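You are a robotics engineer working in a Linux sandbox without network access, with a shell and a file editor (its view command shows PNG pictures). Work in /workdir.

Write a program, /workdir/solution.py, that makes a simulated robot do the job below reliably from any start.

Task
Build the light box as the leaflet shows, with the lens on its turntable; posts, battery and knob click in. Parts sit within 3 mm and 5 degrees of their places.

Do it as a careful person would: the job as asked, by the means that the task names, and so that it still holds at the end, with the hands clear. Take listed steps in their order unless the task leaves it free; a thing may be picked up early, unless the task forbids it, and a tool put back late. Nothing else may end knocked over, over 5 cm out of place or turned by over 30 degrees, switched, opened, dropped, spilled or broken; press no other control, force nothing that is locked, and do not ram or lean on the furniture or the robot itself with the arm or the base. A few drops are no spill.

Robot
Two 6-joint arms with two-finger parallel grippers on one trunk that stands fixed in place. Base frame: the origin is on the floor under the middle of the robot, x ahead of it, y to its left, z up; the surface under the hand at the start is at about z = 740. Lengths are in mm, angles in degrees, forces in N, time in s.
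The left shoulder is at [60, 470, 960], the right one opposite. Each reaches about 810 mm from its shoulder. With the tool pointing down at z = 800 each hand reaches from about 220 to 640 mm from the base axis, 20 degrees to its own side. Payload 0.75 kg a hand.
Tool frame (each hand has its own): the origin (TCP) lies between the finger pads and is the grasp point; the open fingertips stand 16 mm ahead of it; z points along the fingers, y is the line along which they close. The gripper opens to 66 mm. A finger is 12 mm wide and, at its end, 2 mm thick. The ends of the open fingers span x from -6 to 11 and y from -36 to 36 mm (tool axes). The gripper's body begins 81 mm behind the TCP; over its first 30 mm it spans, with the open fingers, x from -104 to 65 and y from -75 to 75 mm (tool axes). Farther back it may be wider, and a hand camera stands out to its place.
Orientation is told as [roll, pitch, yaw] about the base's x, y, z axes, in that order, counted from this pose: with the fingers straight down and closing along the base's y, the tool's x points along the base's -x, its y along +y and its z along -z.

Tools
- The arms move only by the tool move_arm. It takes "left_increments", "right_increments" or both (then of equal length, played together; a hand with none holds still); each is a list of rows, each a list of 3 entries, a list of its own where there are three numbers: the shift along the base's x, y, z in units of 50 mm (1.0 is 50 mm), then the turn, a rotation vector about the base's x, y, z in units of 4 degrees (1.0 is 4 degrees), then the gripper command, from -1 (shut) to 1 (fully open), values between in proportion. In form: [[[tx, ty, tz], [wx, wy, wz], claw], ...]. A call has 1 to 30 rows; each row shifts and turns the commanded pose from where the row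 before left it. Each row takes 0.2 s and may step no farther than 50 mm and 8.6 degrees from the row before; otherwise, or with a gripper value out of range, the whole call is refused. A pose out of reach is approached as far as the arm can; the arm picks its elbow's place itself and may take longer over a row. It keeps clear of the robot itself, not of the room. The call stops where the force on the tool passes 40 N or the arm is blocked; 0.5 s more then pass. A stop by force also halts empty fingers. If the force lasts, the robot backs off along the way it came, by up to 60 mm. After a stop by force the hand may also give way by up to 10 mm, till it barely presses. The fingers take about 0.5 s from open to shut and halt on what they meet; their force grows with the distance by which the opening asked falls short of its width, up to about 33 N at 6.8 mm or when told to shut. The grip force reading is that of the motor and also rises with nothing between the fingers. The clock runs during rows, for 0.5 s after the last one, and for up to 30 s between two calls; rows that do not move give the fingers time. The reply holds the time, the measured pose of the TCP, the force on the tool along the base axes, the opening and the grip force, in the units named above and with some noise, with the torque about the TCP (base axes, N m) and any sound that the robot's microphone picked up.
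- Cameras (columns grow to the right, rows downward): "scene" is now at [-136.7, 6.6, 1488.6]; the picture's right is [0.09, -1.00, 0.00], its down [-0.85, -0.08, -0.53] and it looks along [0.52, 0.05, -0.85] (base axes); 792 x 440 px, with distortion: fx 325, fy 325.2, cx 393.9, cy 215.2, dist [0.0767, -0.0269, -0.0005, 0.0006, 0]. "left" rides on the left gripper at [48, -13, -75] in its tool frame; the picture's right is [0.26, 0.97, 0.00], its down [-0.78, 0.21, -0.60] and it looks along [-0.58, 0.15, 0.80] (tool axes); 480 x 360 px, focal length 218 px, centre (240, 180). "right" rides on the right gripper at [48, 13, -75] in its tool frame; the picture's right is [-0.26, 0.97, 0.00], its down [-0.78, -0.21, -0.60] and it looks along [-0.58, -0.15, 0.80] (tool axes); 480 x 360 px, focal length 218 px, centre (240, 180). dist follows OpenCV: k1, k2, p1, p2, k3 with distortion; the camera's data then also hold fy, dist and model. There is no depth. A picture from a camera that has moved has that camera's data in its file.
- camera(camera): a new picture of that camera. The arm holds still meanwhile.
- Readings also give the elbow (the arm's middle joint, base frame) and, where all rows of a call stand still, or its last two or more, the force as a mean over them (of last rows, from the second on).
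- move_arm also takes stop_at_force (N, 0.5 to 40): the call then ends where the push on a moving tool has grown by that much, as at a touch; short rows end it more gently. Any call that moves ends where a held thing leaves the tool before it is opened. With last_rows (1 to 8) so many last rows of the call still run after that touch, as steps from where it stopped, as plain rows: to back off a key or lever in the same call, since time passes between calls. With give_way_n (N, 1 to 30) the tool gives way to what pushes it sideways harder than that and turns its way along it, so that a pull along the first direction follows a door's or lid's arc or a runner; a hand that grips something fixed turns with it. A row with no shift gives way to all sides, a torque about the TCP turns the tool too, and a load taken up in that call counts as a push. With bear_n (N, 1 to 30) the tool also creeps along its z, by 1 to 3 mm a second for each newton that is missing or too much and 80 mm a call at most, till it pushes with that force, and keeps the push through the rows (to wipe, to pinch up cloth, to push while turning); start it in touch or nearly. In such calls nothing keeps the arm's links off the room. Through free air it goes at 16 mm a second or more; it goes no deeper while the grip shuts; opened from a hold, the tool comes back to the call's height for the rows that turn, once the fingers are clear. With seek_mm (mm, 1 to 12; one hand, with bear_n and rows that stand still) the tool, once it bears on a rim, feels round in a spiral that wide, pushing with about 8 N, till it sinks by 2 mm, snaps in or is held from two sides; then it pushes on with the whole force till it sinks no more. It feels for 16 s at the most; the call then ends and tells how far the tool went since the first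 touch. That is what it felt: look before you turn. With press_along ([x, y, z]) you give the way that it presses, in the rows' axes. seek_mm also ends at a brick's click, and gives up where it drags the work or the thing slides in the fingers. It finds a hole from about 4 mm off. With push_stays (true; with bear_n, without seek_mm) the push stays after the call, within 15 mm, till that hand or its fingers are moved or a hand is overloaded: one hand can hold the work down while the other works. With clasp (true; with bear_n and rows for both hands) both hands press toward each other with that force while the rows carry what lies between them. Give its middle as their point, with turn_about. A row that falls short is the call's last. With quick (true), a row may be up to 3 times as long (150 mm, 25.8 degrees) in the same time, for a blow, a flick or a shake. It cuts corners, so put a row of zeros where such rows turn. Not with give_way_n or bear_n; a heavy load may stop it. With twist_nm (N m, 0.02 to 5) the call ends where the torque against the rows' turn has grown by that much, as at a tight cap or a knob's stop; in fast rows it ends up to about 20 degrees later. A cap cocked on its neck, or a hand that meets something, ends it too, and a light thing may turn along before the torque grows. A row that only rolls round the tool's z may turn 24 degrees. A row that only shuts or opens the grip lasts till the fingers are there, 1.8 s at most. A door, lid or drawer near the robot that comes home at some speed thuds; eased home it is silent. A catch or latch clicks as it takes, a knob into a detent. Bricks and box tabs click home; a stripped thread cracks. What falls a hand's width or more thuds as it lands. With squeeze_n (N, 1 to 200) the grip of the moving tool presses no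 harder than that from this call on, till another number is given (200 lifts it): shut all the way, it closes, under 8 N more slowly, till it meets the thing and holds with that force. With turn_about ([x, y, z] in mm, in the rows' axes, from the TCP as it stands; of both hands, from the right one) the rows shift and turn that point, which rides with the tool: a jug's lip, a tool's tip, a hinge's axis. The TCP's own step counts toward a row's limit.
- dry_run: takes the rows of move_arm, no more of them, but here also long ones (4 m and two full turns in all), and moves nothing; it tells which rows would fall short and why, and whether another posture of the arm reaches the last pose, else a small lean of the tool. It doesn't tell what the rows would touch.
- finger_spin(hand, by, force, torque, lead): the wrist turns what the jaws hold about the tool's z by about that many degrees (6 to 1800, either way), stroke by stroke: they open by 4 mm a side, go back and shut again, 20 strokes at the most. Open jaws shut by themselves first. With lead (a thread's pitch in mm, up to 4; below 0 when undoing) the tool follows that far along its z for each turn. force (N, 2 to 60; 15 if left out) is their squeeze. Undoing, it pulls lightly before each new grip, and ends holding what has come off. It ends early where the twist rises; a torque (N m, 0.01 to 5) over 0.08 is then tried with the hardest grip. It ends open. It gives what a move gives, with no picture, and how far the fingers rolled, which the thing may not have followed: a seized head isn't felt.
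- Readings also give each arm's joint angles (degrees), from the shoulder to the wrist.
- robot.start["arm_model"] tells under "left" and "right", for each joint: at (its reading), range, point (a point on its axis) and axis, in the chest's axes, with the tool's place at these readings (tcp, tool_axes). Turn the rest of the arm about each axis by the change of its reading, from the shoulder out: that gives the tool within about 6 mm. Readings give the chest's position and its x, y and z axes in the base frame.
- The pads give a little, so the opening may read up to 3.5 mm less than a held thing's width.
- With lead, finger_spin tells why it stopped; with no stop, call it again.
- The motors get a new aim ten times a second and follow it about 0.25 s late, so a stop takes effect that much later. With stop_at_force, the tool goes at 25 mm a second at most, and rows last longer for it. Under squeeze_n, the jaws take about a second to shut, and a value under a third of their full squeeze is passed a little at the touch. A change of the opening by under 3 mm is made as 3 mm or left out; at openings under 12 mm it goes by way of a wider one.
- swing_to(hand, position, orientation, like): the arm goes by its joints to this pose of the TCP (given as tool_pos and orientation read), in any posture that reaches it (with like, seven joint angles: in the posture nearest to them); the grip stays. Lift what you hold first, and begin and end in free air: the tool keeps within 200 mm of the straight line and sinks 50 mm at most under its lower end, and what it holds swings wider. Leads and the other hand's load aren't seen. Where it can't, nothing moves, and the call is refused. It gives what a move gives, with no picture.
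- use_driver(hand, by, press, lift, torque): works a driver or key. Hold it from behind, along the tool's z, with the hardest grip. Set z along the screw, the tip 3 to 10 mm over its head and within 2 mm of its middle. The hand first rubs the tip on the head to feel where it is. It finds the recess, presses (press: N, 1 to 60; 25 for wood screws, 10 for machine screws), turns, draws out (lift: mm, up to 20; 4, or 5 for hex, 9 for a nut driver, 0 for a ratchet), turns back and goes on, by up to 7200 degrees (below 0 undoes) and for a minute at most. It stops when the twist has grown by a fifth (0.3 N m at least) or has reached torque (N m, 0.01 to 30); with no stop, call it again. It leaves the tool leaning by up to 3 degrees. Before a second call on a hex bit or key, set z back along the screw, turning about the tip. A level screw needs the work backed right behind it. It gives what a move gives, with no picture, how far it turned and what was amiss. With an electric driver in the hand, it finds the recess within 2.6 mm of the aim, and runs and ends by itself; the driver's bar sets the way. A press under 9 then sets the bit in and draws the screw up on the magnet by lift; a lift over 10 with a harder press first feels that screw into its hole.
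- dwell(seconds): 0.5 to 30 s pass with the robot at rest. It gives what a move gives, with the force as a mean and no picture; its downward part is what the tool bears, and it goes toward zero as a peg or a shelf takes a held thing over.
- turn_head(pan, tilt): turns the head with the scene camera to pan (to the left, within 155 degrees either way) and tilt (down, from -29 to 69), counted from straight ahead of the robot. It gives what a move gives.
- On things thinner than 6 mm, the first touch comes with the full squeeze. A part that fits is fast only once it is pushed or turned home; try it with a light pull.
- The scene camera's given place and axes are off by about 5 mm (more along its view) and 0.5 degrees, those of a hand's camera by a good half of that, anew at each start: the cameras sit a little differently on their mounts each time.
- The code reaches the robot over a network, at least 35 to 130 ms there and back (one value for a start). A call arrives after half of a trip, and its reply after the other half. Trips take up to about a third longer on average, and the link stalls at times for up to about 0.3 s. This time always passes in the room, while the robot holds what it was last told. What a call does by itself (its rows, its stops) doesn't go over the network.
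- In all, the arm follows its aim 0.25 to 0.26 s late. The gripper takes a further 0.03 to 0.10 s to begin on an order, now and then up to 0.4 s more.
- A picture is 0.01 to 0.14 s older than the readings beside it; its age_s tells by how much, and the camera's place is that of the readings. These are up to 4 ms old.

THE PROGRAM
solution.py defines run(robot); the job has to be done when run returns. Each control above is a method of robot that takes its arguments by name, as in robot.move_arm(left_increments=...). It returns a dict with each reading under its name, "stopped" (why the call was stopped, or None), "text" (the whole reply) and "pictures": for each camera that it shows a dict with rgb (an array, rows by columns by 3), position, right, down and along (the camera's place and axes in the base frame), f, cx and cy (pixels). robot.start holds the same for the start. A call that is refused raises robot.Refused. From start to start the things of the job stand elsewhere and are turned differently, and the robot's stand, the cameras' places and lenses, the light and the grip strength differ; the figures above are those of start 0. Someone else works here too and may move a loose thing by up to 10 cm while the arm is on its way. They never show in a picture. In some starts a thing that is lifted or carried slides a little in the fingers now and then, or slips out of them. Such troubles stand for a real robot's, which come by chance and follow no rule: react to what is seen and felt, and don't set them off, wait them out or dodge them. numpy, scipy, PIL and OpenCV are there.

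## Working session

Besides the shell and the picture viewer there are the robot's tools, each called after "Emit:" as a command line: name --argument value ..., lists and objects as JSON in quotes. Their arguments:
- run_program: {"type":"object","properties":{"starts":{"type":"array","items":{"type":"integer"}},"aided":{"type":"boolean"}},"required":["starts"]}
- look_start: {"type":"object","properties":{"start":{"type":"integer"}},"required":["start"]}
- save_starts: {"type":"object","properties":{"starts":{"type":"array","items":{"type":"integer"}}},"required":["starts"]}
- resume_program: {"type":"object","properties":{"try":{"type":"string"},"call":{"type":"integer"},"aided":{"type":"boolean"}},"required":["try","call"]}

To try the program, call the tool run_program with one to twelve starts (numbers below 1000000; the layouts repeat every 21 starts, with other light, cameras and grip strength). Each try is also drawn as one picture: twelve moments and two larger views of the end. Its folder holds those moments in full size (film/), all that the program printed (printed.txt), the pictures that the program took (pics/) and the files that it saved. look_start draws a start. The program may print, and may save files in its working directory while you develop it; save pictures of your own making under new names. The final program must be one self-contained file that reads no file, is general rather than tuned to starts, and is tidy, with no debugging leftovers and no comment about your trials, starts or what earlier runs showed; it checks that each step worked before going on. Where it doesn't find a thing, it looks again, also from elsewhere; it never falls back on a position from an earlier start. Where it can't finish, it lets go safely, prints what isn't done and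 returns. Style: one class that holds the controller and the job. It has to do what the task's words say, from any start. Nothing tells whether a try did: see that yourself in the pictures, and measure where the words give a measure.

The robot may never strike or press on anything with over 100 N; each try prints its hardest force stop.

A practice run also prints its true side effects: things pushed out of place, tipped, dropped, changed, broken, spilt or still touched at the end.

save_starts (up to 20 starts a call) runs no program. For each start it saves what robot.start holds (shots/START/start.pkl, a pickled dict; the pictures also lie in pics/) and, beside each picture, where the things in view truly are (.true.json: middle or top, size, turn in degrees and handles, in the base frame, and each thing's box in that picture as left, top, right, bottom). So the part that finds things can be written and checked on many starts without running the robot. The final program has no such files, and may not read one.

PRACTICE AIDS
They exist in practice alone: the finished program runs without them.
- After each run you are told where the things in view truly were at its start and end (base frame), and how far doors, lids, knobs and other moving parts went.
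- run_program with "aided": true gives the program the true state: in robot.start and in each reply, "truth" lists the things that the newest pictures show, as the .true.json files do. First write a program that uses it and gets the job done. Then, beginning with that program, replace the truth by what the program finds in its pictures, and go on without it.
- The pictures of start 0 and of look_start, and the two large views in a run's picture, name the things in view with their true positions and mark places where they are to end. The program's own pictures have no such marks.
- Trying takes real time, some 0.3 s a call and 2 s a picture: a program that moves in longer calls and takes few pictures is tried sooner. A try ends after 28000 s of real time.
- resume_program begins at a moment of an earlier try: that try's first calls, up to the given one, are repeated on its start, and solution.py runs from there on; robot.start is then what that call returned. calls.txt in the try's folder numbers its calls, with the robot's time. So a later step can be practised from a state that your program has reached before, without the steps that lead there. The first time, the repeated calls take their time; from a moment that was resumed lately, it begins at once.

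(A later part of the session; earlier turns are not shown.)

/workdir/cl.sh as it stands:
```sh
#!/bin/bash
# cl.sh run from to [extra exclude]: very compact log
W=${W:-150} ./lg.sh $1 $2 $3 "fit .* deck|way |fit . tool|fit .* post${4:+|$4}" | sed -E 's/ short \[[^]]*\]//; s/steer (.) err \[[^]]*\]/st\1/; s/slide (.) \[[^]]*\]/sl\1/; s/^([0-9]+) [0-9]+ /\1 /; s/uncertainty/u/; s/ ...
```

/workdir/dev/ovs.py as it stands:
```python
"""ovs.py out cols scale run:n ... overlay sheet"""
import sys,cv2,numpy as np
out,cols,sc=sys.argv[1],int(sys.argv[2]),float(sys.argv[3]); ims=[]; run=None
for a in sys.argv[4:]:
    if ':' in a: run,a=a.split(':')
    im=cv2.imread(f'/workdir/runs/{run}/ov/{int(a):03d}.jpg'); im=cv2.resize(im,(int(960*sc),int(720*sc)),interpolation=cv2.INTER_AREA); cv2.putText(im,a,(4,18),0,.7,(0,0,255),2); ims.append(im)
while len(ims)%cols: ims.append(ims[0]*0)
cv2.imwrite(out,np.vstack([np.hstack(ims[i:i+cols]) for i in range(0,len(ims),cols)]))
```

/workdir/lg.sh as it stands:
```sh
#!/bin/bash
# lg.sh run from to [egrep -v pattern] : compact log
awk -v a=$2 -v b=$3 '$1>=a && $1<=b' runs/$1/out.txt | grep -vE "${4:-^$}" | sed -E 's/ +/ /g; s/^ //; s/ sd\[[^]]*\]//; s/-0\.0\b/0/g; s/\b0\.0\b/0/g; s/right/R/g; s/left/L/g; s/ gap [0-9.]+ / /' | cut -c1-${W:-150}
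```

```bash
cd /workdir; cat src/4_belief.py
```

```text
# ---------------------------------------------------------------- the job

DRIFT = [0.7, 0.7, 0.7, 0.15, 0.15, 0.15]  # what an arm's error changes by from posture to posture
SLIDE = np.array([1.5, 0.4, 1.5, 0.4, 1.5, 0.4])  # how a part may shift between the pads
KNOCK = np.array([6, 6, 0.01, 0.01, 0.01, 2])  # how a thing may shift on its support
LEAN = np.array([0, 0, 0.4, 1, 1, 0])  # how it may lie across a step, for each degree
FIXED = [0.01] * 6


def strain(arm, q, leeway=0):
    """Cost of postures; infinite beyond the joints' limits."""
    q = q - arm.offset
    over = np.stack([(42 - q[..., 2]) / 10, (30 - q[..., 4]) / 8, (q[..., 4] - 105) / 8,
                     (np.abs(q[..., 3]) - 120) / 25, (np.abs(q[..., 5]) - 135) / 20], -1)
    allowed = ((q > LOWEST_JOINTS - leeway * SPARE) & (q < HIGHEST_JOINTS + leeway * SPARE)).all(-1)
    return np.where(allowed, (np.maximum(over, 0)**2).sum(-1), np.inf)


def cheapest(costs, surcharge, chunk=48, patience=30):
    """Index and total of the least cost, working out the dear surcharge only where it can matter."""
    order = np.argsort(costs)[:np.isfinite(costs).sum()]
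    best, least = None, np.inf
    for at in range(0, min(len(order), chunk * patience), chunk):
        some = order[at:at + chunk]
        if costs[some[0]] + 0.3 >= least:
            break
        totals = costs[some] + surcharge(some)
        if totals.min() < least:
            best, least = some[totals.argmin()], totals.min()
    return best, least


def best_of(plans):
    return min((plan for plan in plans if plan), key=lambda plan: plan.cost, default=None)


def apart(a, a_radii, b, b_radii):
    """The least gap between two sets of balls."""
    squares = dot(a, a)[..., :, None] + dot(b, b)[..., None, :] - 2 * a @ np.swapaxes(b, -1, -2)
    return (np.sqrt(np.maximum(squares, 0)) - a_radii[:, None] - b_radii).min((-1, -2))


def opening(width):
    return np.minimum(width + 16, WIDEST)


class LightBoxBuilder:
    """Sees, plans and moves. A step that goes wrong raises an error and is tried again."""

    def __init__(self, robot):
        self.robot = robot
        self.random = np.random.default_rng(0)
        self.nodes, self.cov = [], np.zeros((0, 0))
        self.arms = [self.new_arm("left", -1), self.new_arm("right", 1)]
        self.neck = self.new_node("neck", None, frame(), FIXED)
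        self.head = self.new_node("scene", self.neck, frame(), [5, 5, 8, 0.6, 0.6, 0.6])
        self.deck = self.new_node("deck", None, frame(), FIXED, edges=DECK_EDGES, solids=DECK_SOLIDS)
        self.board = self.new_node("board", None, frame(), FIXED, solids=BOARD_SOLIDS)
        self.parts, self.illusions = [], []
        self.clicked, self.setbacks = False, 0
        for sort, T in RACKED:
            part = self.new_part(sort, T, [1, 0.7, 0.7, 0.7, 0.7, 2 if sort is POST else 0.5])
            part.sure = part.fast = True
        self.take_readings(robot.start)
        for arm in self.arms:
            self.rest(arm)

    # ------------------------------------------------------------ what is where

    def new_node(self, name, parent, T, spread, **more):
        """A frame that hangs on another one and takes six numbers of the filter's state."""
        at = len(self.cov)
        node = Record(name=name, parent=parent, T=T, at=slice(at, at + 6), arm=None, solids=None, tint=None, fast=False, lean=0)
        vars(node).update(more)
        self.cov = np.pad(self.cov, (0, 6))
        self.nodes.append(node)
        self.doubt(node, spread)
        return node

    def new_arm(self, name, side):
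        arm = Record(name=name, side=side, offset=np.zeros(6), claw=1.0, load=None, width=0.0, hand=hand_balls(side))
        arm.hand[:, 3] += np.where(arm.hand[:, 4] == 0, 4, 1.2 - arm.hand[:, 2] / 40)
        arm.joints = self.new_node("joints", None, frame(), [1, 1, 1, 2.5, 2.5, 4], arm=arm)
        arm.flange = self.new_node("flange", arm.joints, frame(), [1.5, 1.5, 1.5, 0.3, 0.3, 0.3])
        arm.tool = self.new_node("fingers", arm.flange, frame(), DRIFT, edges=finger_edges(WIDEST), fast=True)
        arm.camera = self.new_node(name, arm.tool, camera_mount(side), [2.5, 2.5, 2.5, 0.3, 0.3, 0.3])
        return arm

    def new_part(self, sort, T, spread):
        part = self.new_node(sort.name, self.board, T, spread, kind=sort, edges=sort.edges, solids=sort.solids,
                             tint=sort.tint, place=None, sure=False)
        self.parts.append(part)
        return part

    def other(self, arm):
        return self.arms[arm is self.arms[0]]

    def held(self, body):
        return any(body.parent is arm.tool for arm in self.arms)

    def ground(self, points):
        """Height of table, board, rack or deck under points in the board's frame."""
        T = inv(self.deck.T) @ self.board.T
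        return np.maximum(top_of(BOARD_SOLIDS, points), top_of(DECK_SOLIDS[:2], points[..., :2] @ T[:2, :2].T + T[:2, 3]))

    def posture(self, arm):
        return arm.read + arm.offset

    def world(self, node):
        if node.arm:
            return links(node.arm.side, self.posture(node.arm))[-1]
        return node.T if node.parent is None else self.world(node.parent) @ node.T

    def doubt(self, node, spread, about=frame(), anew=False):
        """Widens, or sets anew, the uncertainty of a node, by spreads along the axes of `about`."""
        if anew:
            self.cov[node.at], self.cov[:, node.at] = 0, 0
        carry = adjoint(about)
        self.cov[node.at, node.at] += carry @ np.diag(np.square(spread)) @ carry.T

    def hang(self, part, parent, spread, about):
        """Makes a part ride with another frame; `about` is given in the base frame."""
        T = self.world(part)
        part.parent, part.T, part.fast, part.lean = parent, inv(self.world(parent)) @ T, False, 0
        self.doubt(part, spread, inv(T) @ about, anew=True)

    def influence(self, node, into):
        """How the filter's state moves a node, as a step of the frame `into`."""
        A = np.zeros((6, len(self.cov)))
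        while node is not None:
            if node.arm:
                A[:, node.at] = joint_steps(node.arm.side, self.posture(node.arm), into)
            else:
                A[:, node.at] = adjoint(inv(into) @ self.world(node))
            node = node.parent
        return A

    def uncertainty(self, part):
        """How far a part's feet may lie from where they are thought to be over the deck; height counts half."""
        spreads = []
        for foot in frame(put(self.world(part), part.kind.feet)):
            A = (self.influence(part, foot) - self.influence(self.deck, foot))[:3] * [[1], [1], [0.5]]
            spreads.append(np.linalg.eigvalsh(A @ self.cov @ A.T)[-1])
        return np.sqrt(max(spreads))

    def correct(self, change):
        for node in self.nodes:
            if node.arm:
                node.arm.offset = node.arm.offset + change[node.at]
            else:
                node.T = node.T @ twist(change[node.at])

    def take_readings(self, reply):
        for arm in self.arms:
            axes = Rotation.from_euler("xyz", reply[arm.name + "_orientation"], degrees=True).as_matrix()
            arm.read = joints_for(arm.side, frame(reply[arm.name + "_tool_pos"], axes) @ pointing(0, 0))
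            arm.gap = reply[arm.name + "_finger_gap"]

    # ------------------------------------------------------------ seeing

    def take_picture(self, arm=None):
        """A view through a hand's camera, or through the head's."""
        camera = arm.camera if arm else self.head
        picture = self.robot.camera(camera=camera.name)["pictures"][camera.name]
        axes = np.array([picture["right"], picture["down"], picture["along"]]).T
        T = frame(picture["position"], Rotation.from_matrix(axes).as_matrix())
        view = Record(camera=camera, arm=arm, image=cv2.GaussianBlur(picture["rgb"].astype(np.float32), (0, 0), 0.6),
                      focal=np.array([picture["f"], picture.get("fy", picture["f"])]), dist=picture.get("dist"),
                      centre=np.array([picture["cx"], picture["cy"]]) - 0.5)
        view.free = np.pad(np.ones(np.subtract(view.image.shape[:2], 12), np.float32), 6)
        if arm:
            arm.read = joints_for(arm.side, T @ inv(camera_mount(arm.side)))
        else:
            self.neck.T = T
        return view

    def look(self, arm=None, *bodies):
        """Takes a picture and fits the deck and some bodies to it. Gives the view with each body's share of edges met."""
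        view = self.take_picture(arm)
        if arm:
            self.mask_fingers(view)
        self.doubt(self.deck, [0.15, 0.15, 0.001, 0.001, 0.001, 0.03])
        self.fit(view, self.deck, 0.55)
        view.met = [self.fit(view, body) for body in bodies]
        return view

    def mask_fingers(self, view):
        fingers = np.ones_like(view.free)
        for way in (-1, 1):
            corners = (np.vstack([FINGER, FINGER_ROOT]) + [0, view.arm.gap / 2, 0]) * [1, way, 1]
            blank_out(fingers, project(view, put(inv(view.camera.T), corners)))
        view.free *= cv2.erode(fingers, np.ones((7, 7)))

    def blockers(self, but=None):
        """Balls of the arms that may stand in a line of sight."""
        sets = [self.balls(arm, self.posture(arm), arm.gap) for arm in self.arms if arm is not but]
        return np.vstack([np.c_[centres, radii] for centres, radii in sets])

    def edges_in_view(self, view, body, T):
        edges = body.edges[facing(inv(T)[:3, 3], body.edges)[0]]
        points = put(T, edges[:, :3])
        edges = edges[(points[:, 2] > 15) & (sample(view.free, project(view, points)) > 0.99)]
        if body.solids is not None:
            eye = self.world(view.camera)
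            room = self.room(body, more=[(eye @ T, body.solids)] * (len(body.solids) > 1))
            edges = edges[~hidden(eye[:3, 3], put(eye @ T, edges[:, :3]), room, self.blockers(view.arm))]
        return edges

    def match(self, view, body, T, cov):
        """The step, within cov, that lays a body at T on its edges in a view, and how many of them it meets."""
        edges = self.edges_in_view(view, body, T)
        view.layers = np.dstack([view.image, likeness(view, body.tint) if body.tint in HUES else 0 * view.free])
        if len(edges) >= 12:
            step = search_edges(view, T, edges, body.tint, cov, self.random)
            edges = self.edges_in_view(view, body, T @ twist(step))
        if len(edges) >= 12:
            step, after, met = fit_edges(view, T, edges, body.tint, cov, step)
            if step @ np.linalg.solve(cov, step) < 45:
                return Record(step=step, cov=after, met=met, count=met * len(edges))
        return Record(met=0.0, count=0)

    def mishap(self, body):
        """The covariance of a shift that a body may have suffered unnoticed."""
        if self.held(body):
            short = min(2, 40 / body.solids[0, 3:6].max())
            carry = adjoint(inv(body.T) @ frame(PAD)) * [7.5, 0.8, 7.5, 2 * short, max(7.5, 13 * short), 2 * short]
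        else:
            carry = adjoint(frame(axes=body.T[:3, :3].T)) * (KNOCK + body.lean * LEAN)
        return carry @ carry.T

    def expect(self, view, body):
        """Where a body is thought to be before a camera, how the filter's state moves it there, and the covariance."""
        there = self.world(body)
        A = self.influence(body, there) - self.influence(view.camera, there)
        return inv(self.world(view.camera)) @ there, A, A @ self.cov @ A.T + 1e-6 * np.eye(6)

    def fit(self, view, body, least=0.45):
        """Corrects the state by a body's edges in a view, if enough of them are met. Gives their share, or 0."""
        T, A, cov = self.expect(view, body)
        match, bold, mishap = self.match(view, body, T, cov), None, self.mishap(body)
        if match.met < (0.66 if self.held(body) else 0.88) and not body.fast:
            bold = self.match(view, body, T, cov + mishap)
            if bold.met > max(match.met + 0.1, 0.85 if body is self.deck else 0.6) and bold.count > max(match.count + 4, 25):
                self.cov[body.at, body.at] += mishap
                match, cov = bold, cov + mishap
        if match.met < least:
            return 0.0
        gain = np.linalg.solve(cov, A @ self.cov).T
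        for _ in range(3):
            self.correct(gain @ untwist(inv(self.world(body)) @ self.world(view.camera) @ T @ twist(match.step)))
        self.cov -= gain @ (cov - match.cov) @ gain.T
        self.cov = (self.cov + self.cov.T) / 2
        if match is bold and self.held(body):
            self.cov[body.at, body.at] += mishap / 9
        return match.met

    def turn_battery(self, view, part):
        """Tells the battery's sides apart by its outline, its ends by the label and the seam, and its faces by the label."""
        def marks_seen(T):
            way = np.sign(inv(T)[1, 3])
            points = grid(np.arange(4, 60, 0.5), [13 * way], np.arange(-20, 21, 2))[:, ::-1]
            face = np.log(sample(view.image.min(2), project(view, put(T, points))) + 30).reshape(-1, 21)
            rows, white = np.median(face, 1), face > np.median(face) + 0.35
            seam = max(abs(rows[k - 3] + rows[k + 3] - 2 * rows[k]) - abs(rows[k - 3] - rows[k + 3]) for k in range(19, 28))
            return 3 * (white[58:98].mean() - white[14:54].mean()) + min(seam, 0.2), white[58:98].mean() > 0.04, way

        middle, first, cov, choices = frame(part.kind.middle), part.T, self.cov.copy(), []
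        for turn in middle @ spin(Y, [0, 90, 180, 270]) @ inv(middle):
            self.turn_over(part, turn)
            T, _, prior = self.expect(view, part)
            if (match := self.match(view, part, T, prior)).met:
                merit, labelled, way = marks_seen(T @ twist(match.step))
                face = spin(Z, 180 * (labelled == (way > 0)))
                choices.append(Record(cost=-match.met - merit, turn=turn @ face))
            part.T, self.cov = first, cov.copy()
        if choices:
            self.turn_over(part, best_of(choices).turn)

    def turn_over(self, part, turn):
        """Gives a part's frame another place in the part."""
        part.T, carry = part.T @ turn, adjoint(inv(turn))
        self.cov[part.at] = carry @ self.cov[part.at]
        self.cov[:, part.at] = self.cov[:, part.at] @ carry.T

    def unexplained(self, view):
        """The pixels on which neither the robot nor a known raised thing lies."""
        mask, back = view.free.copy(), inv(self.world(view.camera))
        placed = [(self.world(part), part.solids) for part in self.parts]
        placed += [(base.T, base.solids[1:] * [1, 1, 0, 1, 1, 0, 1] + [0, 0, -8, 0, 0, 12, 0]) for base in (self.deck, self.board)]
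        for T, solids in placed:
            for solid in solids:
                points = put(back @ T, skin([solid + [0, 0, 0, 2, 2, 1, 0]], max(solid[3:6]) / 2))
                if points[:, 2].min() > 10:
                    blank_out(mask, project(view, points))
        balls = self.blockers(view.arm)
        points = put(back, balls[:, :3])
        for pixel, depth, radius in zip(project(view, points), points[:, 2], balls[:, 3]):
            if depth > radius and norm(pixel) < 3000:
                cv2.circle(mask, pixel.round().astype(int), int(view.focal[0] * (radius + 8) / depth) + 1, 0, -1)
        return mask

    def detect(self, view, sort, spots):
        """The resting pose, at one of some spots of the board's frame, that best covers a patch of a part's colour."""
        to_camera = inv(self.world(view.camera)) @ self.board.T
        spots = np.c_[spots, self.ground(spots)]
        view.span = int(np.clip(90 * view.focal[0] / np.median(norm(put(to_camera, spots))), 5, 200))
        mask = self.unexplained(view)
        layers = np.dstack([likeness(view, sort.colour) * mask, mask])
        best, most = None, 0.0
        for rest in sort.rests:
            solid = sort.solids[0]
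            middle, floor = put(rest, [sort.middle])[0], put(rest, skin(sort.solids))[:, 2].min()
            rest = shift(-middle[0], -middle[1], -floor) @ rest
            body = put(rest, skin([solid - [0, 0, 0, 1.5, 1.5, 1.5, 0]], 5))
            inside, size = body[self.random.permutation(len(body))[:48]], np.abs(body[:, :2]).max()
            hull = circle(solid[3], 0)[::3, :3] if solid[6] else grid([-1, 1], [-1, 1], [0]) * solid[3:6]
            hull = put(rest, np.vstack([hull + solid[:3] + way * solid[5] * Z for way in (-1, 1)]))
            lit = sample(layers, project(view, put(to_camera, spots + body.mean(0))))[:, 0]
            near = spots[np.argsort(-lit)[:min(2500, (lit > 0.15).sum())]]
            for yaw in [0] if solid[6] and abs(rest[2, 2]) > 0.9 else np.arange(0, 180, 300 / (size + 10)):
                poses = to_camera @ frame(near) @ spin(Z, yaw)
                within = sample(layers, project(view, put(poses, inside))).mean(1)
                around, shares = borders(project(view, put(poses, hull)), 1 + 4 * view.focal[0] / norm(poses[:, :3, 3]))
                without = (sample(layers, around) * shares[..., None]).sum((0, 2))
                merit = within[:, 0] / np.maximum(within[:, 1], 0.7) - without[:, 0] / np.maximum(without[:, 1], 0.3)
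                if len(near) and merit.max() > most:
                    best, most = frame(near[merit.argmax()]) @ spin(Z, yaw) @ rest, merit.max()
        return best, most
```

```bash
cd /workdir; ./cl.sh 025_start128 343 412 "st. F|gap" | head -70; ./cl.sh 025_start128 486 500; tail -30 runs/025_start128/printed.txt | cut -c1-200
```

```text
343 detect battery 0.99 [147.9 -13.7 -9.0] yaw89
343 battery turn [0 180 0] top yaw -1 [12.0]
343 fL battery n82 met0.93 [6.6 0.1 2.4 -0.1 -10.2 0] err[0.4 0.7 -0.1] t90
343 > put_back
343 > insert R
346 u 2.62
349 u 1.18
352 u 0.73
358 stR F [-5 -6 -0] feet[-65.2 229.8 6.0]
359 stR F [-5 -8 -1] feet[-65.4 230.6 3.0]
360 stR F [-7 -10 1] feet[-64.0 232.3 -3.5]
361 stR F [-6 -10 3] feet[-63.3 234.4 -3.6]
363 stR F [-7 -11 2] feet[-65.5 231.6 -18.8]
368 > pick cost8.8 pad[0 -0 32] way[0.00 0.71 0.71]
371 fR battery n90 met0.76 [0.2 -0.9 -0.6 -0.4 0.2 0] err[0.3 0.4 0.1] t90
373 stR F [-6 -6 2] 
374 stR F [-6 -6 1] 
377 fR battery n62 met0.81 [-0.1 0 -0.9 0.1 0.1 -0.7] err[-0.4 0.2 0.3] t90
377 > change_grip R
377 > set_down R
380 fR battery n62 met0.70 [0 0 -0.1 0.2 -0.2 0.1] err[0.9 -1.2 1.6] t90
386 fR battery n90 met0.89 [-0.2 -0.4 -1.2 -0.4 0 0.6] err[1.0 -1.8 1.0] t90
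386 > pick cost3.8 pad[-0 0 46] way[0.00 0.79 -0.61]
388 fR battery n64 met0.98 [-0.1 -0.7 1.6 0.1 0.1 0] err[0 -1.5 0.6] t90
390 stR F [-2 -2 2] 
391 stR F [0 1 2] 
394 fR battery n44 met0.98 [-0.1 -0.5 0.8 0.2 0.1 0] err[-0.4 -1.2 1.0] t90
394 > insert R
396 fR battery n43 met0.96 [0 0 -0.1 -0.4 0 -0.1] err[-0.8 -0.9 0.8] t0
396 u 0.43
399 fL battery n63 met0.65 [-0.1 -0.3 0.1 0.2 -0.1 -0.4] err[-1.8 -0.8 0.8] t0
399 u 0.30
401 fL battery n63 met0.78 [0.1 -0.1 0 0 -0.1 -0.2] err[-1.6 0.3 0.3] t1
402 stR F [-5 0 1] feet[37.5 -134.3 9.0]
403 stR F [-7 -2 2] feet[36.9 -134.0 -1.2]
404 stR F [-15 -6 12] feet[37.2 -133.9 -1.1]
406 stR F [-8 -4 2] feet[35.7 -133.5 -11.8]
407 !! snap
410 ===== 4 post deck [464.8 -68.6 769.8 0.1 0 1.6]
410 > pick cost1.6 pad[-0 -0 105] way[-0.00 0.79 -0.61]
486 bear 14 feet[-94.6 -95.0 -13.8] F [-1 2 18] gap 19.3
487 bear 22 feet[-94.7 -94.6 -13.8] F [-2 1 24] gap 19.3
488 !! snap
488 bear 29 feet[-94.7 -95.1 -14.6] F [2 -3 29] gap 19.3
490 gap L 36.0 -> 36.3
491 slL F [6 -8 -3] 
491 ===== 7 post deck [464.6 -68.7 769.9 0.1 0 1.6]
491 > search post
491 > take_stock
496 gap L 66.0 -> 66.0
```

View /workdir/runs/025_start128/film.png

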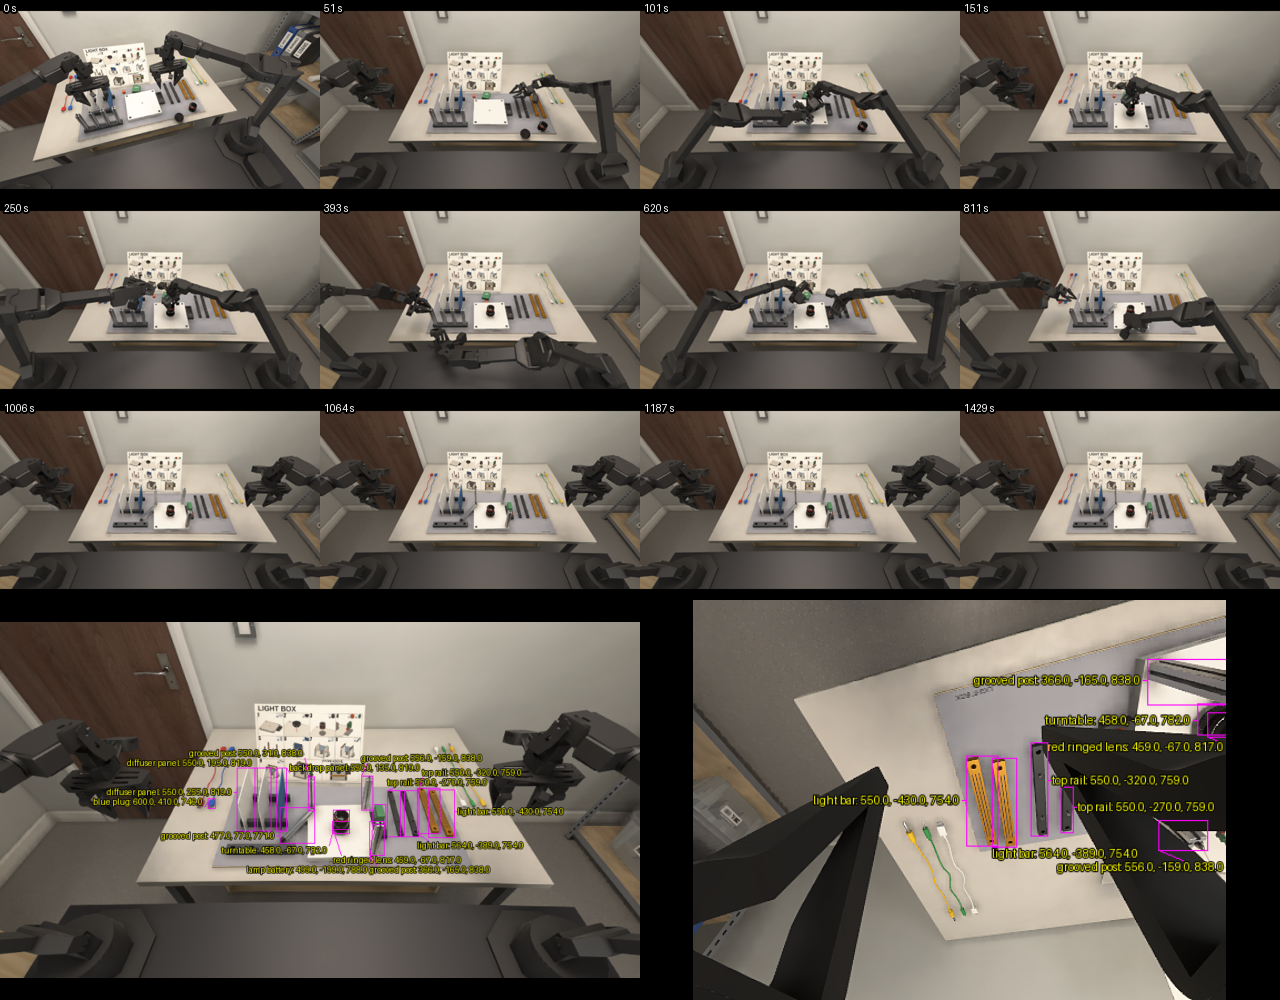

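```bash
cd /workdir; ls runs/025_start128/pics | grep png | sed -n '55,75p' | tr '\n' ' '; W=170 ./lg.sh 025_start128 208 228 | head -50; cat sheet.py | head -30
```

```text
187_left.png 194_left.png 197_left.png 200_right.png 206_right.png 210_left.png 212_right.png 219_right.png 222_left.png 226_right.png 229_right.png 231_right.png 233_right.png 241_right.png 249_right.png 260_right.png 263_right.png 265_right.png 268_right.png 274_right.png 277_right.png 208 401 slide L [393.7 319.0 935.1] short [-1.2 0.1 -2.6] F [2 -1 -2] 
208 401 > rake knob
208 401 > pick cost0.8 pad[0 0 132] way[0.00 0.79 -0.61]
209 409 gap R 36.0 -> 36.1
209 409 way R [48 35 79 58 38 -80] 4
212 420 fit R post n98 met0.79 chi9 [-0.1 0.5 0.6 -0.4 0.4 5.4] err[-1.6 0.7 2.2] t0
213 422 slide R [396.4 67.9 926.6] short [-1.1 0.6 0.6] F [-5 -5 -0] 
214 423 steer R err [-0.9 0.5 0] F [-4 -6 2] 
215 424 steer R err [0 1.0 1.0] F [-4 -6 1] 
216 425 gap R 0 -> 19.3
217 428 !! stopped in row 6 (R hand): the held thing L the tool; the commanded pose is now the measured one 
217 428 ## TROUBLE the post has slipped out
217 428 > recover
217 428 > abandon R
219 430 gap R 36.0 -> 36.0
220 432 slide R [397.1 60.5 976.6] short [3.0 1.2 4.1] F [1 1 -2] 
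220 432 ===== 2 knob deck [465.2 -69.7 770.0 0.1 0 1.4]
220 432 > rake knob
220 432 > examine post
220 432 way R [49 45 62 35 54 -60] 3
222 436 gap R 66.0 -> 66.0
223 436 fit R post n104 met0.22 REJECT chi5 [-2.3 3.2 2.7 -0.8 3.2 -0.4] err[-2.1 -60.1 2.0] t0
223 436 way R [72 53 48 -35 65 80] 2
225 442 fit R deck n87 met0.74 chi1 [0.3 0.8 -0.1 0 0 0] 
225 442 fit R post n104 met0.32 REJECT chi3 [-2.4 -4.1 -0.9 -0.6 -0.4 -0.3] err[-2.2 -60.4 2.0] t0
225 442 way R [60 46 53 1 59 12] 2
227 446 fit R deck n37 met0.87 chi0 [0.1 0 0.2 0 0 0] 
227 446 fit R post n174 met0.21 REJECT chi9 [4.6 -0.3 -0.4 2.9 -3.9 -3.3] err[-2.3 -60.4 2.0] t0
227 446 > pick cost1.3 pad[0 0 132] way[0.00 0.79 -0.61]
228 453 gap R 36.0 -> 36.0
228 453 way R [52 44 61 49 40 -66] 2
import sys,cv2,numpy as np,os
# sheet.py out scale cols [-r] files
a=sys.argv[1:]; out=a[0]; sc=float(a[1]); cols=int(a[2]); a=a[3:]
rot=False
if a[0]=='-r': rot=True; a=a[1:]
ims=[]
for f in a:
    im=cv2.imread(f)
    if rot: im=im[::-1,::-1].copy()
    im=cv2.resize(im,None,fx=sc,fy=sc,interpolation=cv2.INTER_CUBIC if sc>1 else cv2.INTER_AREA)
    cv2.putText(im,os.path.basename(f)[:-4],(4,16),0,0.55,(0,255,255),1); ims.append(im)
H=max(i.shape[0] for i in ims); W=max(i.shape[1] for i in ims)
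ims=[cv2.copyMakeBorder(i,0,H-i.shape[0],0,W-i.shape[1],0) for i in ims]
while len(ims)%cols: ims.append(ims[0]*0)
cv2.imwrite(out,np.vstack([np.hstack(ims[i:i+cols]) for i in range(0,len(ims),cols)]))
```

```bash
cd /workdir; P=runs/025_start128/pics; python3 sheet.py /tmp/a.png 0.9 3 -r $P/212_right.png $P/226_right.png $P/229_right.png $P/231_right.png $P/233_right.png $P/241_right.png; ls $P | grep scene | grep png | tr '\n' ' '; sed -n 215,222p runs/025_start128/calls.txt | cut -c1-250
```

```text
000_scene.png 005_scene.png 006_scene.png 547_scene.png 575_scene.png 603_scene.png 631_scene.png 658_scene.png 685_scene.png 711_scene.png 215 424.4 s move_arm
216 425.4 s move_arm
217 428.1 s move_arm
218 429.0 s move_arm
219 430.0 s move_arm
220 432.1 s move_arm
221 435.3 s move_arm
222 436.3 s move_arm
```

View /tmp/a.png

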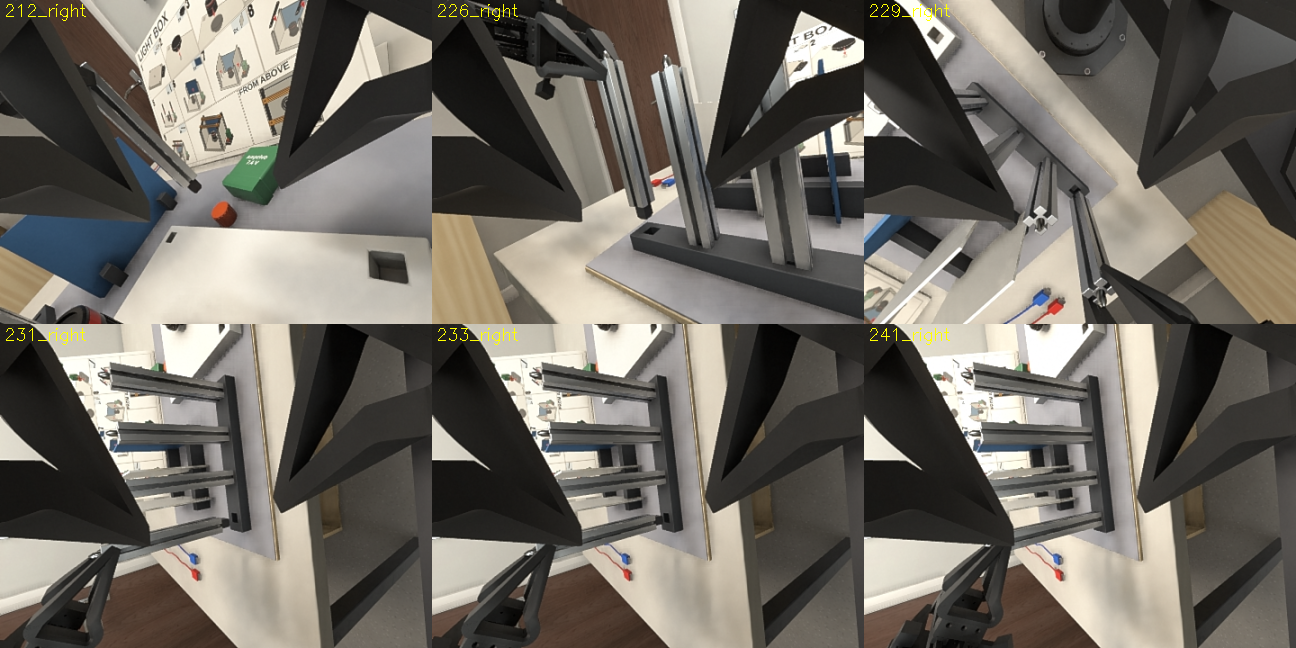

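```bash
cd /workdir; python3 dev/ovs.py /tmp/a.png 3 0.9 025_start128:212 223 225 227 230 240; ls runs/025_start128/ov | sed -n '66,76p' | tr '\n' ' '
```

```text
212.jpg 223.jpg 225.jpg 227.jpg 230.jpg 236.jpg 238.jpg 242.jpg 248.jpg 252.jpg 255.jpg [ WARN:0@0.058] global loadsave.cpp:275 findDecoder imread_('/workdir/runs/025_start128/ov/240.jpg'): can't open/read file: check file path/integrity
Traceback (most recent call last):
  File "/workdir/dev/ovs.py", line 6, in <module>
    im=cv2.imread(f'/workdir/runs/{run}/ov/{int(a):03d}.jpg'); im=cv2.resize(im,(int(960*sc),int(720*sc)),interpolation=cv2.INTER_AREA); cv2.putText(im,a,(4,18),0,.7,(0,0,255),2); ims.append(im)
                                                                  ~~~~~~~~~~^^^^^^^^^^^^^^^^^^^^^^^^^^^^^^^^^^^^^^^^^^^^^^^^^^^^^^^^^^^
cv2.error: OpenCV(4.12.0) /io/opencv/modules/imgproc/src/resize.cpp:4208: error: (-215:Assertion failed) !ssize.empty() in function 'resize'
```

```bash
cd /workdir; python3 dev/ovs.py /tmp/a.png 3 0.45 025_start128:212 223 225 227 230 236
```

```text
(no output)
```

View /tmp/a.png

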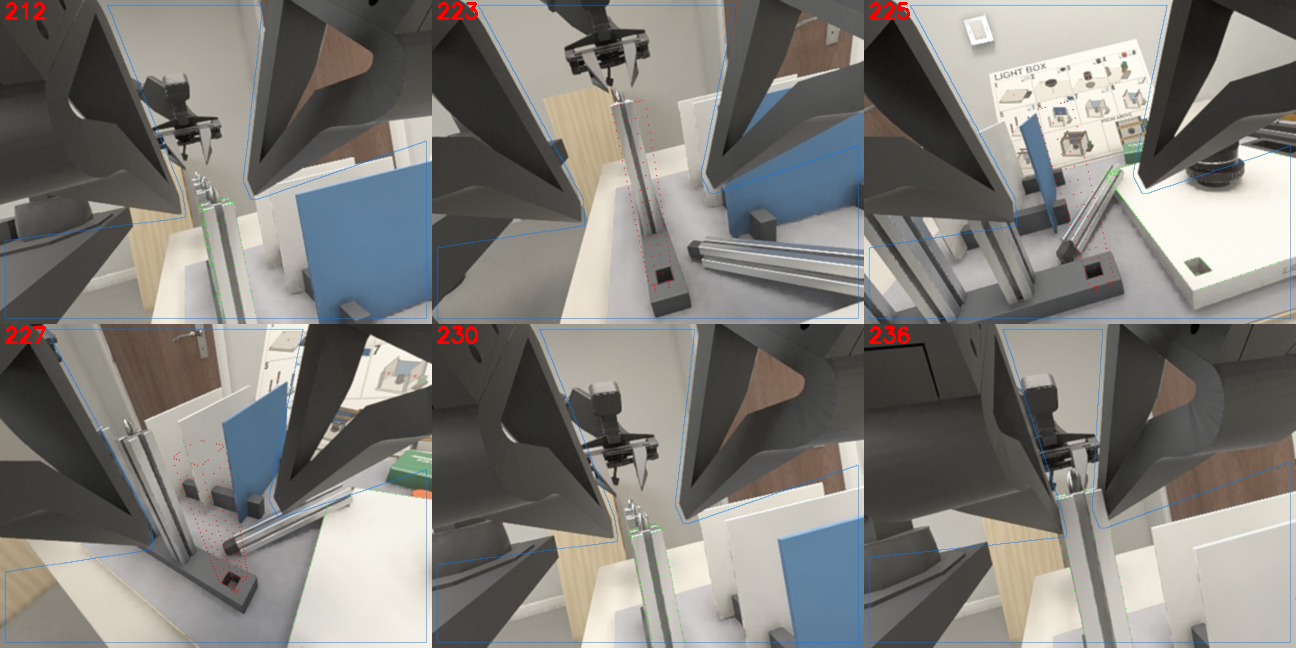

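```bash
cd /workdir; grep -h '=====' runs/025_start134/out.txt | cut -c1-60 | tr '\n' ';'; echo; ./cl.sh 025_start134 55 75 "st. F"; grep -n "slipped\|stopped\|Trouble" runs/025_start134/printed.txt | head -20
```

```text
  22    69  ===== 0 turntable deck [440.8 -111.9 770.3 -0.0 ;  50   108  ===== 1 lens deck [440.6 -111.4 770.1 0.0 -0.0 0;  65   133  ===== 1 lens deck [440.5 -111.3 770.2 0.0 -0.0 0; 108   191  ===== 2 knob deck [440.4 -110.9 770.1 0.0 -0.0 0; 200   373  ===== 3 battery deck [440.7 -111.1 770.0 0.0 -0.; 243   449  ===== 4 post deck [440.6 -110.9 769.9 0.0 -0.0 1; 271   502  ===== 5 post deck [440.7 -110.7 770.0 0.0 -0.0 1; 300   564  ===== 6 post deck [440.5 -110.9 770.0 0.0 -0.0 0; 328   613  ===== 7 post deck [440.4 -110.7 769.9 0.0 -0.0 0; 377   674  ===== 8 backdrop deck [440.8 -111.0 769.8 0.0 -0; 425   751  ===== 9 diffuser deck [440.4 -110.6 769.9 0.0 -0; 517   903  ===== 10 diffuser deck [439.5 -110.0 769.8 0.0 -; 590  1005  ===== 11 rail deck [441.3 -110.7 769.7 0.0 -0.0 ; 634  1084  ===== 12 rail deck [440.9 -110.6 769.7 0.0 -0.0 ; 834  1373  ===== 12 rail deck [440.1 -109.9 769.8 0.0 -0.0 ; 880  1531  ===== 12 rail deck [440.2 -110.4 769.8 0.0 -0.0 ; 931  1703  ===== 12 rail deck [440.8 -111.0 769.8 0.0 -0.0 ; 946  1752  ===== 12 rail deck [440.7 -111.0 769.8 0.0 -0.0 ; 984  1874  ===== 12 rail deck [440.8 -111.1 769.8 0.0 -0.0 ;1001  1920  ===== 12 rail deck [440.8 -111.1 769.8 0.0 -0.0 ;
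55 fR lens n142 met0.82 [-0.7 -0.3 0.3 0 0.1 0] err[0.3 -0.5 0.2] t0
56 slR F [0 -1 3] 
57 stR F [1 -0 2] 
58 stR F [-2 -0 2] 
59 gap R 0 -> 47.6
60 slR F [0 0 -5] feet[-95.6 -362.5 5.5]
61 fR lens n94 met0.62 [-1.4 0.1 0 -0.2 0.8 0] err[0.2 -0.5 0.6] t0
61 > insert R
62 !! stopped in row 5 (R hand): the held thing L the tool; the commanded pose is now the measured one 
62 ## TROUBLE the R arm was stopped: stopped in row 5 (R hand): the held thing L the tool; the commanded pose is now the measured one
62 > recover
62 > abandon R
64 gap R 65.0 -> 65.3
65 slR F [0 0 -3] 
65 ===== 1 lens deck [440.5 -111.3 770.2 0 0 0.8]
65 > draw_deck
65 > examine lens
67 gap R 66.0 -> 65.3
68 detect lens 0.68 [-86.7 -359.3 1.0] yaw0
68 fR lens n137 met0.69 [-1.1 -0.5 0.9 0 0.2 0] err[0.7 -0.4 0.2] t0
68 > pick cost0.8 pad[0 0 36] way[-0.00 0.00 -1.00]
69 gap R 65.0 -> 65.3
71 fR lens n141 met0.84 [-0.9 -0.2 0.1 0 0.1 0] err[0.2 -0.6 0.2] t0
72 slR F [1 0 2] 
73 stR F [0 -0 2] 
74 stR F [1 0 2] 
75 gap R 0 -> 47.3
```

```bash
cd /workdir; ./cl.sh 025_start134 634 845 "st. F|gap|sl. F|u [0-9]" | cut -c1-130 | head -130; cat runs/025_start134/printed.txt | grep -v "^ *[0-9]" | head
```

```text
634 fR rail n55 met0.80 [-0.3 -0.2 0.4 -0.1 -0.1 -0.1] err[0.4 -0.9 -6.4] t0
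634 MEASURED rail [0.6 -0.4 0.4] sure True clicked False
634 ===== 12 rail deck [440.9 -110.6 769.7 0 0 0.8]
634 > pick cost2.3 pad[0 0 10] way[0.00 0.00 -1.00]
637 fR rail n53 met0.47 [-0.2 0.8 0.4 0 -0.1 0.1] err[52.6 -0.1 -5.0] t0
639 stR F [1 0 2] 
640 stR F [0 -0 2] 
643 fR rail n45 met0.51 [1.5 0.3 -1.8 0 -2.8 -0.5] err[52.9 -0.2 -7.6] t0
643 > insert R
645 fR rail n45 met0.47 [0.4 0 0 0 0.2 0] err[53.2 0.1 -4.3] t3
645 u 2.34
647 fL rail n76 met0.39 REJECT [-1.9 0.1 0 0.1 -0.5 -0.2] err[52.0 0.8 -4.4] t3
647 u 3.39
649 fL rail n112 met0.24 REJECT [4.8 -0.2 -3.8 0.1 -0.8 0.1] err[51.7 0.5 -4.4] t3
649 u 4.27
651 fL rail n109 met0.61 [7.0 0.4 1.8 0.2 2.6 0.1] err[44.2 0 -2.7] t3
653 fL rail n107 met0.43 REJECT [0.1 0 0.1 0 0.1 0] err[44.6 -0.6 -4.0] t0
656 fL rail n73 met0.39 REJECT [-0.6 -0.5 0.5 0.1 -0.6 -0.4] err[44.2 -0.2 -4.7] t0
657 stR F [2 2 -0] feet[94.2 -95.4 158.0 -95.8 -94.9 158.3]
658 stR F [0 1 5] feet[95.7 -94.6 152.3 -94.3 -94.5 150.9]
659 stR F [1 1 3] feet[95.6 -95.0 149.4 -94.4 -94.6 147.7]
660 fL rail n73 met0.41 REJECT [0.2 -0.4 -1.0 0 -2.7 0.3] err[44.5 -0.4 -6.4] t2
661 stR F [-0 -0 3] feet[95.7 -95.1 146.1 -94.3 -94.7 144.7]
662 fL rail n73 met0.46 [-0.6 -0.4 -1.1 0.2 -4.1 0.5] err[45.7 0 -8.7] t4
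664 fL rail n71 met0.46 [-0.5 0.2 1.4 0.1 -2.7 0.1] err[46.0 -1.0 -9.7] t5
665 stR F [3 1 2] feet[95.3 -98.7 135.8 -94.2 -96.5 149.0]
666 fL rail n71 met0.58 [-0.5 0 -0.1 0.2 -1.0 0] err[46.6 -1.0 -9.7] t5
668 fL rail n69 met0.50 [-1.3 0 -0.2 0.3 -1.8 0.1] err[48.3 -1.1 -10.1] t5
669 stR F [1 0 6] feet[95.8 -98.8 136.6 -93.9 -97.1 147.4]
670 fL rail n69 met0.49 [-0.1 0 -1.0 0.2 -0.7 0.1] err[48.5 -0.4 -11.0] t5
672 fL rail n67 met0.57 [-0.5 0.1 0.4 0.1 -1.9 0.3] err[49.2 -0.9 -11.0] t6
673 stR F [3 1 3] feet[95.5 -100.7 135.8 -94.2 -98.1 146.5]
674 fL rail n67 met0.60 [-0.5 0 -0.5 0 -0.4 0.1] err[49.5 -0.9 -11.4] t6
676 fL rail n65 met0.58 [0.2 0.2 0.8 0 -1.4 0.3] err[49.9 -1.3 -10.7] t6
678 fL rail n62 met0.55 [0.1 0 0.2 -0.2 -1.2 0.2] err[50.1 -1.0 -10.5] t6
681 fR rail n38 met0.53 [3.1 0.3 -1.2 0.1 -5.0 -0.9] err[48.1 -2.0 -12.5] t6
682 fL rail n69 met0.49 [1.7 -0.3 -0.4 0.1 0.5 0] err[46.3 -1.7 -12.6] t6
682 u 1.24
684 fL rail n77 met0.49 [0.3 0.6 0.6 0.1 0 0] err[46.1 -1.8 -12.1] t6
684 u 0.97
686 fL rail n109 met0.22 REJECT [-0.4 -0.1 0.4 0 0 0] err[46.4 -1.5 -11.5] t6
686 u 2.96
688 fL rail n107 met0.49 [-1.5 0.2 2.9 -0.1 2.3 -0.1] err[48.2 -2.2 -9.2] t5
690 fL rail n104 met0.38 REJECT [0.1 -0.1 0 0.1 0 0] err[48.1 -0.1 -4.8] t2
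692 fL rail n110 met0.47 [0.5 0.2 -0.5 -0.3 -0.6 -0.2] err[47.4 -0.4 -5.0] t2
693 stR F [3 3 0] feet[94.9 -96.2 158.9 -95.1 -96.0 158.9]
694 stR F [1 0 5] feet[95.0 -94.1 152.3 -95.0 -94.6 150.1]
695 stR F [-3 -2 2] feet[94.8 -94.7 147.2 -95.2 -94.5 146.0]
696 fL rail n107 met0.44 REJECT [1.8 0.1 0.8 -0.1 -2.7 0.2] err[47.8 -0.2 -7.4] t4
697 stR F [-4 -4 2] feet[96.1 -93.3 143.2 -93.9 -93.3 142.9]
698 fL rail n107 met0.25 REJECT [-0.1 0.1 2.8 -0.1 -1.1 0.1] err[47.1 0.2 -8.9] t6
699 stR F [4 3 6] feet[96.6 -92.5 143.4 -93.4 -93.1 141.9]
700 fL rail n105 met0.43 REJECT [2.3 0.1 0.2 0.1 -6.1 0.3] err[47.6 0.7 -9.3] t6
702 fL rail n105 met0.43 REJECT [0.7 0 -0.2 -0.2 -6.1 0.3] err[47.3 -0.7 -9.3] t6
704 stR F [-6 -4 3] feet[96.8 -93.1 139.6 -93.1 -92.3 145.4]
706 fL rail n108 met0.40 REJECT [2.8 -0.1 -0.9 0.3 -4.8 0] err[47.8 -0.7 -9.4] t5
709 fL rail n59 met0.44 REJECT [-5.4 -0.9 2.0 0 -5.7 -0.3] err[47.0 -0.7 -9.3] t5
712 fR rail n48 met0.46 [7.1 1.3 -5.7 0.1 -13.3 -2.6] err[42.1 -2.7 -15.2] t5
713 fL rail n72 met0.42 REJECT [-2.3 -0.5 -0.3 -0.1 -0.3 0] err[42.4 -2.7 -15.2] t5
713 u 3.77
715 fL rail n24 met0.25 REJECT [-3.0 0.5 0.7 -0.3 -0.7 -0.1] err[41.3 -1.1 -15.1] t5
715 u 4.53
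717 fL rail n120 met0.31 REJECT [-2.9 0.2 5.7 -0.8 7.9 -0.2] err[41.8 -1.3 -14.4] t5
717 u 5.45
719 fL rail n111 met0.32 REJECT [6.1 0.1 -5.0 0 0.8 0.1] err[42.0 -1.5 -15.0] t5
721 fL rail n109 met0.38 REJECT [3.5 0 4.0 -0.4 7.0 -0.1] err[44.6 0.8 -3.2] t10
723 fL rail n58 met0.48 [-8.9 -0.1 0.7 0 1.0 -0.3] err[52.8 0.8 -2.2] t10
724 stR F [4 3 1] feet[96.7 -95.1 164.5 -93.2 -94.3 160.2]
725 stR F [4 3 2] feet[96.5 -95.9 164.0 -93.4 -94.8 158.8]
726 stR F [2 1 3] feet[95.3 -95.0 161.1 -94.6 -94.1 154.5]
727 stR F [3 -0 4] feet[94.7 -94.4 151.5 -95.2 -94.5 143.8]
728 stR F [-1 -1 4] feet[94.7 -94.1 147.1 -95.2 -94.4 140.4]
729 fL rail n54 met0.30 REJECT [2.5 0.1 -0.2 0.1 -0.9 0.2] err[53.6 1.2 -12.1] t2
730 stR F [-3 -2 3] feet[95.0 -93.8 142.4 -94.9 -93.9 136.7]
731 fL rail n53 met0.34 REJECT [5.3 0.4 0.1 0.1 -2.1 0.6] err[53.0 1.6 -14.5] t4
732 stR F [-0 -1 -2] feet[94.5 -94.5 142.0 -95.4 -94.4 136.7]
734 stR F [-4 -3 1] feet[93.2 -92.8 133.2 -96.7 -92.1 139.2]
736 fL rail n51 met0.31 REJECT [-3.5 0.1 3.2 0.3 -2.8 0.2] err[51.7 0.5 -16.7] t6
739 fL rail n55 met0.38 REJECT [-0.4 0.2 1.2 0.4 -4.1 1.5] err[52.2 1.2 -16.8] t6
742 fR rail n38 met0.56 [4.0 0.3 1.6 0.7 -10.9 0.2] err[50.1 0.5 -15.3] t6
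743 fL rail n77 met0.27 REJECT [-1.3 0.3 -0.3 -0.1 -0.1 -0.1] err[50.2 1.1 -15.3] t6
743 u 3.37
745 fL rail n62 met0.15 REJECT [-2.3 -0.4 -0.4 0.3 -0.1 0] err[49.1 1.2 -15.2] t6
745 u 4.35
747 fL rail n105 met0.34 REJECT [1.7 0.2 5.0 -0.7 5.3 -0.1] err[49.5 0.8 -15.5] t6
747 u 5.31
749 fL rail n91 met0.49 [-6.5 0.2 5.5 0 4.6 -0.1] err[56.5 1.7 -11.2] t6
751 fL rail n70 met0.31 REJECT [0.4 -0.3 -0.3 -0.4 0 -0.1] err[57.3 1.8 -3.1] t3
753 fL rail n60 met0.17 REJECT [0.4 -1.4 -0.6 -0.3 0 0.3] err[57.8 1.6 -3.7] t3
754 stR F [0 1 2] feet[95.4 -93.1 163.4 -94.6 -94.3 161.5]
755 stR F [0 0 2] feet[95.0 -94.0 157.3 -94.9 -95.5 155.1]
756 stR F [-3 -3 3] feet[95.6 -94.2 151.1 -94.4 -94.7 150.0]
757 stR F [2 1 5] feet[95.8 -94.2 148.9 -94.2 -94.6 145.6]
758 fL rail n56 met0.56 [1.2 -0.8 -5.8 0.1 -4.6 0.4] err[56.0 3.0 -13.4] t4
759 stR F [-0 1 4] feet[94.6 -92.8 134.8 -95.0 -94.8 147.0]
760 fL rail n55 met0.51 [-0.1 0 -0.4 0 -0.3 0] err[56.3 2.7 -13.6] t4
762 fL rail n52 met0.65 BOLD(0.36) [2.0 0.3 0.3 0.5 -7.5 0.2] err[55.3 0.6 -14.7] t5
764 fL rail n52 met0.56 [0.8 0.1 -1.3 0.2 -6.1 0.3] err[55.5 0.2 -17.0] t6
765 stR F [-3 -3 -1] feet[94.3 -95.7 127.7 -93.7 -95.7 155.3]
766 fL rail n50 met0.54 [1.0 0.3 -0.2 -0.1 0.8 -0.2] err[55.0 0.6 -17.6] t6
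768 fL rail n57 met0.49 [0 0 -0.5 -0.1 -1.1 0.1] err[55.9 1.1 -14.0] t2
769 stR F [-4 -4 3] feet[94.7 -94.7 136.4 -95.1 -95.3 144.2]
770 fL rail n55 met0.50 [0.2 0.2 -0.5 -0.1 -1.7 0] err[56.1 1.4 -15.2] t3
772 fL rail n51 met0.50 [1.0 0.2 -1.2 0.2 -3.3 0.1] err[56.3 1.6 -14.4] t3
774 fL rail n52 met0.51 [0.2 0 -0.8 0.1 -2.4 0.2] err[56.1 2.4 -15.6] t4
775 stR F [-3 -3 0] feet[95.1 -96.0 130.2 -94.3 -96.2 146.0]
776 fL rail n56 met0.50 [-0.6 -0.1 -0.2 -0.2 -0.2 0.1] err[56.5 2.6 -17.1] t4
778 fL rail n61 met0.36 REJECT [-4.9 0 0 -0.1 2.6 0.1] err[57.8 2.7 -13.5] t3
779 stR F [-2 -3 5] feet[96.8 -95.8 139.3 -93.2 -95.4 143.0]
780 fL rail n56 met0.57 [1.3 0.3 -0.1 0 -4.2 0.4] err[56.0 2.6 -14.9] t2
782 fL rail n58 met0.43 REJECT [1.7 0.1 -0.2 -0.1 -1.7 0.2] err[57.2 2.5 -13.0] t3
783 stR F [-3 -4 3] feet[96.1 -95.5 137.7 -93.9 -95.9 142.7]
784 fL rail n58 met0.46 [0.9 -0.1 -1.3 -0.1 -1.4 0.2] err[56.4 2.8 -16.0] t2
786 fL rail n59 met0.37 REJECT [1.4 0.3 0.3 0.1 -2.9 0.1] err[56.5 2.4 -14.2] t3
788 fL rail n58 met0.46 [1.5 0.2 0.9 0 -3.3 0.2] err[56.3 1.3 -13.3] t3
790 fL rail n57 met0.46 [-0.8 0.2 0.9 0.3 -2.9 0.4] err[56.5 1.1 -12.2] t3
793 fR rail n24 met0.50 [4.6 -1.9 6.2 -0.3 6.2 2.6] err[52.9 2.6 -6.2] t3
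794 fL rail n58 met0.46 [4.4 -0.7 -0.4 -0.1 -0.2 0.8] err[48.4 2.6 -6.4] t3
794 u 1.12
797 fL rail n57 met0.45 REJECT [0.2 0 0.3 -0.1 0 0.1] err[47.4 3.0 -5.5] t4
797 u 2.77
800 fL rail n41 met0.68 BOLD(0.26) [19.6 1.0 -1.1 -0.3 -9.2 -2.0] err[29.5 1.6 -7.3] t4
800 u 6.60
802 fL rail n45 met0.72 [28.9 -1.9 2.2 0 6.3 1.4] err[0.9 2.3 0.3] t4
804 fL rail n32 met0.48 [0 -0.1 -0.1 -0.1 -0.1 0] err[0.2 2.1 0.4] t4
805 stR F [-2 -3 2] feet[95.6 -95.0 161.7 -94.4 -94.9 161.1]
806 stR F [0 1 2] feet[93.9 -95.7 148.6 -96.1 -95.1 147.3]
807 stR F [-1 1 6] feet[94.2 -94.8 146.5 -95.8 -94.9 143.9]
808 fL rail n35 met0.67 [0 0.1 0.4 0 -0.3 0] err[0.1 0.5 -2.4] t2
809 stR F [-2 -1 12] feet[94.6 -94.4 146.9 -95.4 -95.1 144.8]
solution.py:1376: RuntimeWarning: Mean of empty slice.
  middle = points.mean(0)
numpy/_core/_methods.py:136: RuntimeWarning: invalid value encountered in divide
  ret = um.true_divide(
```

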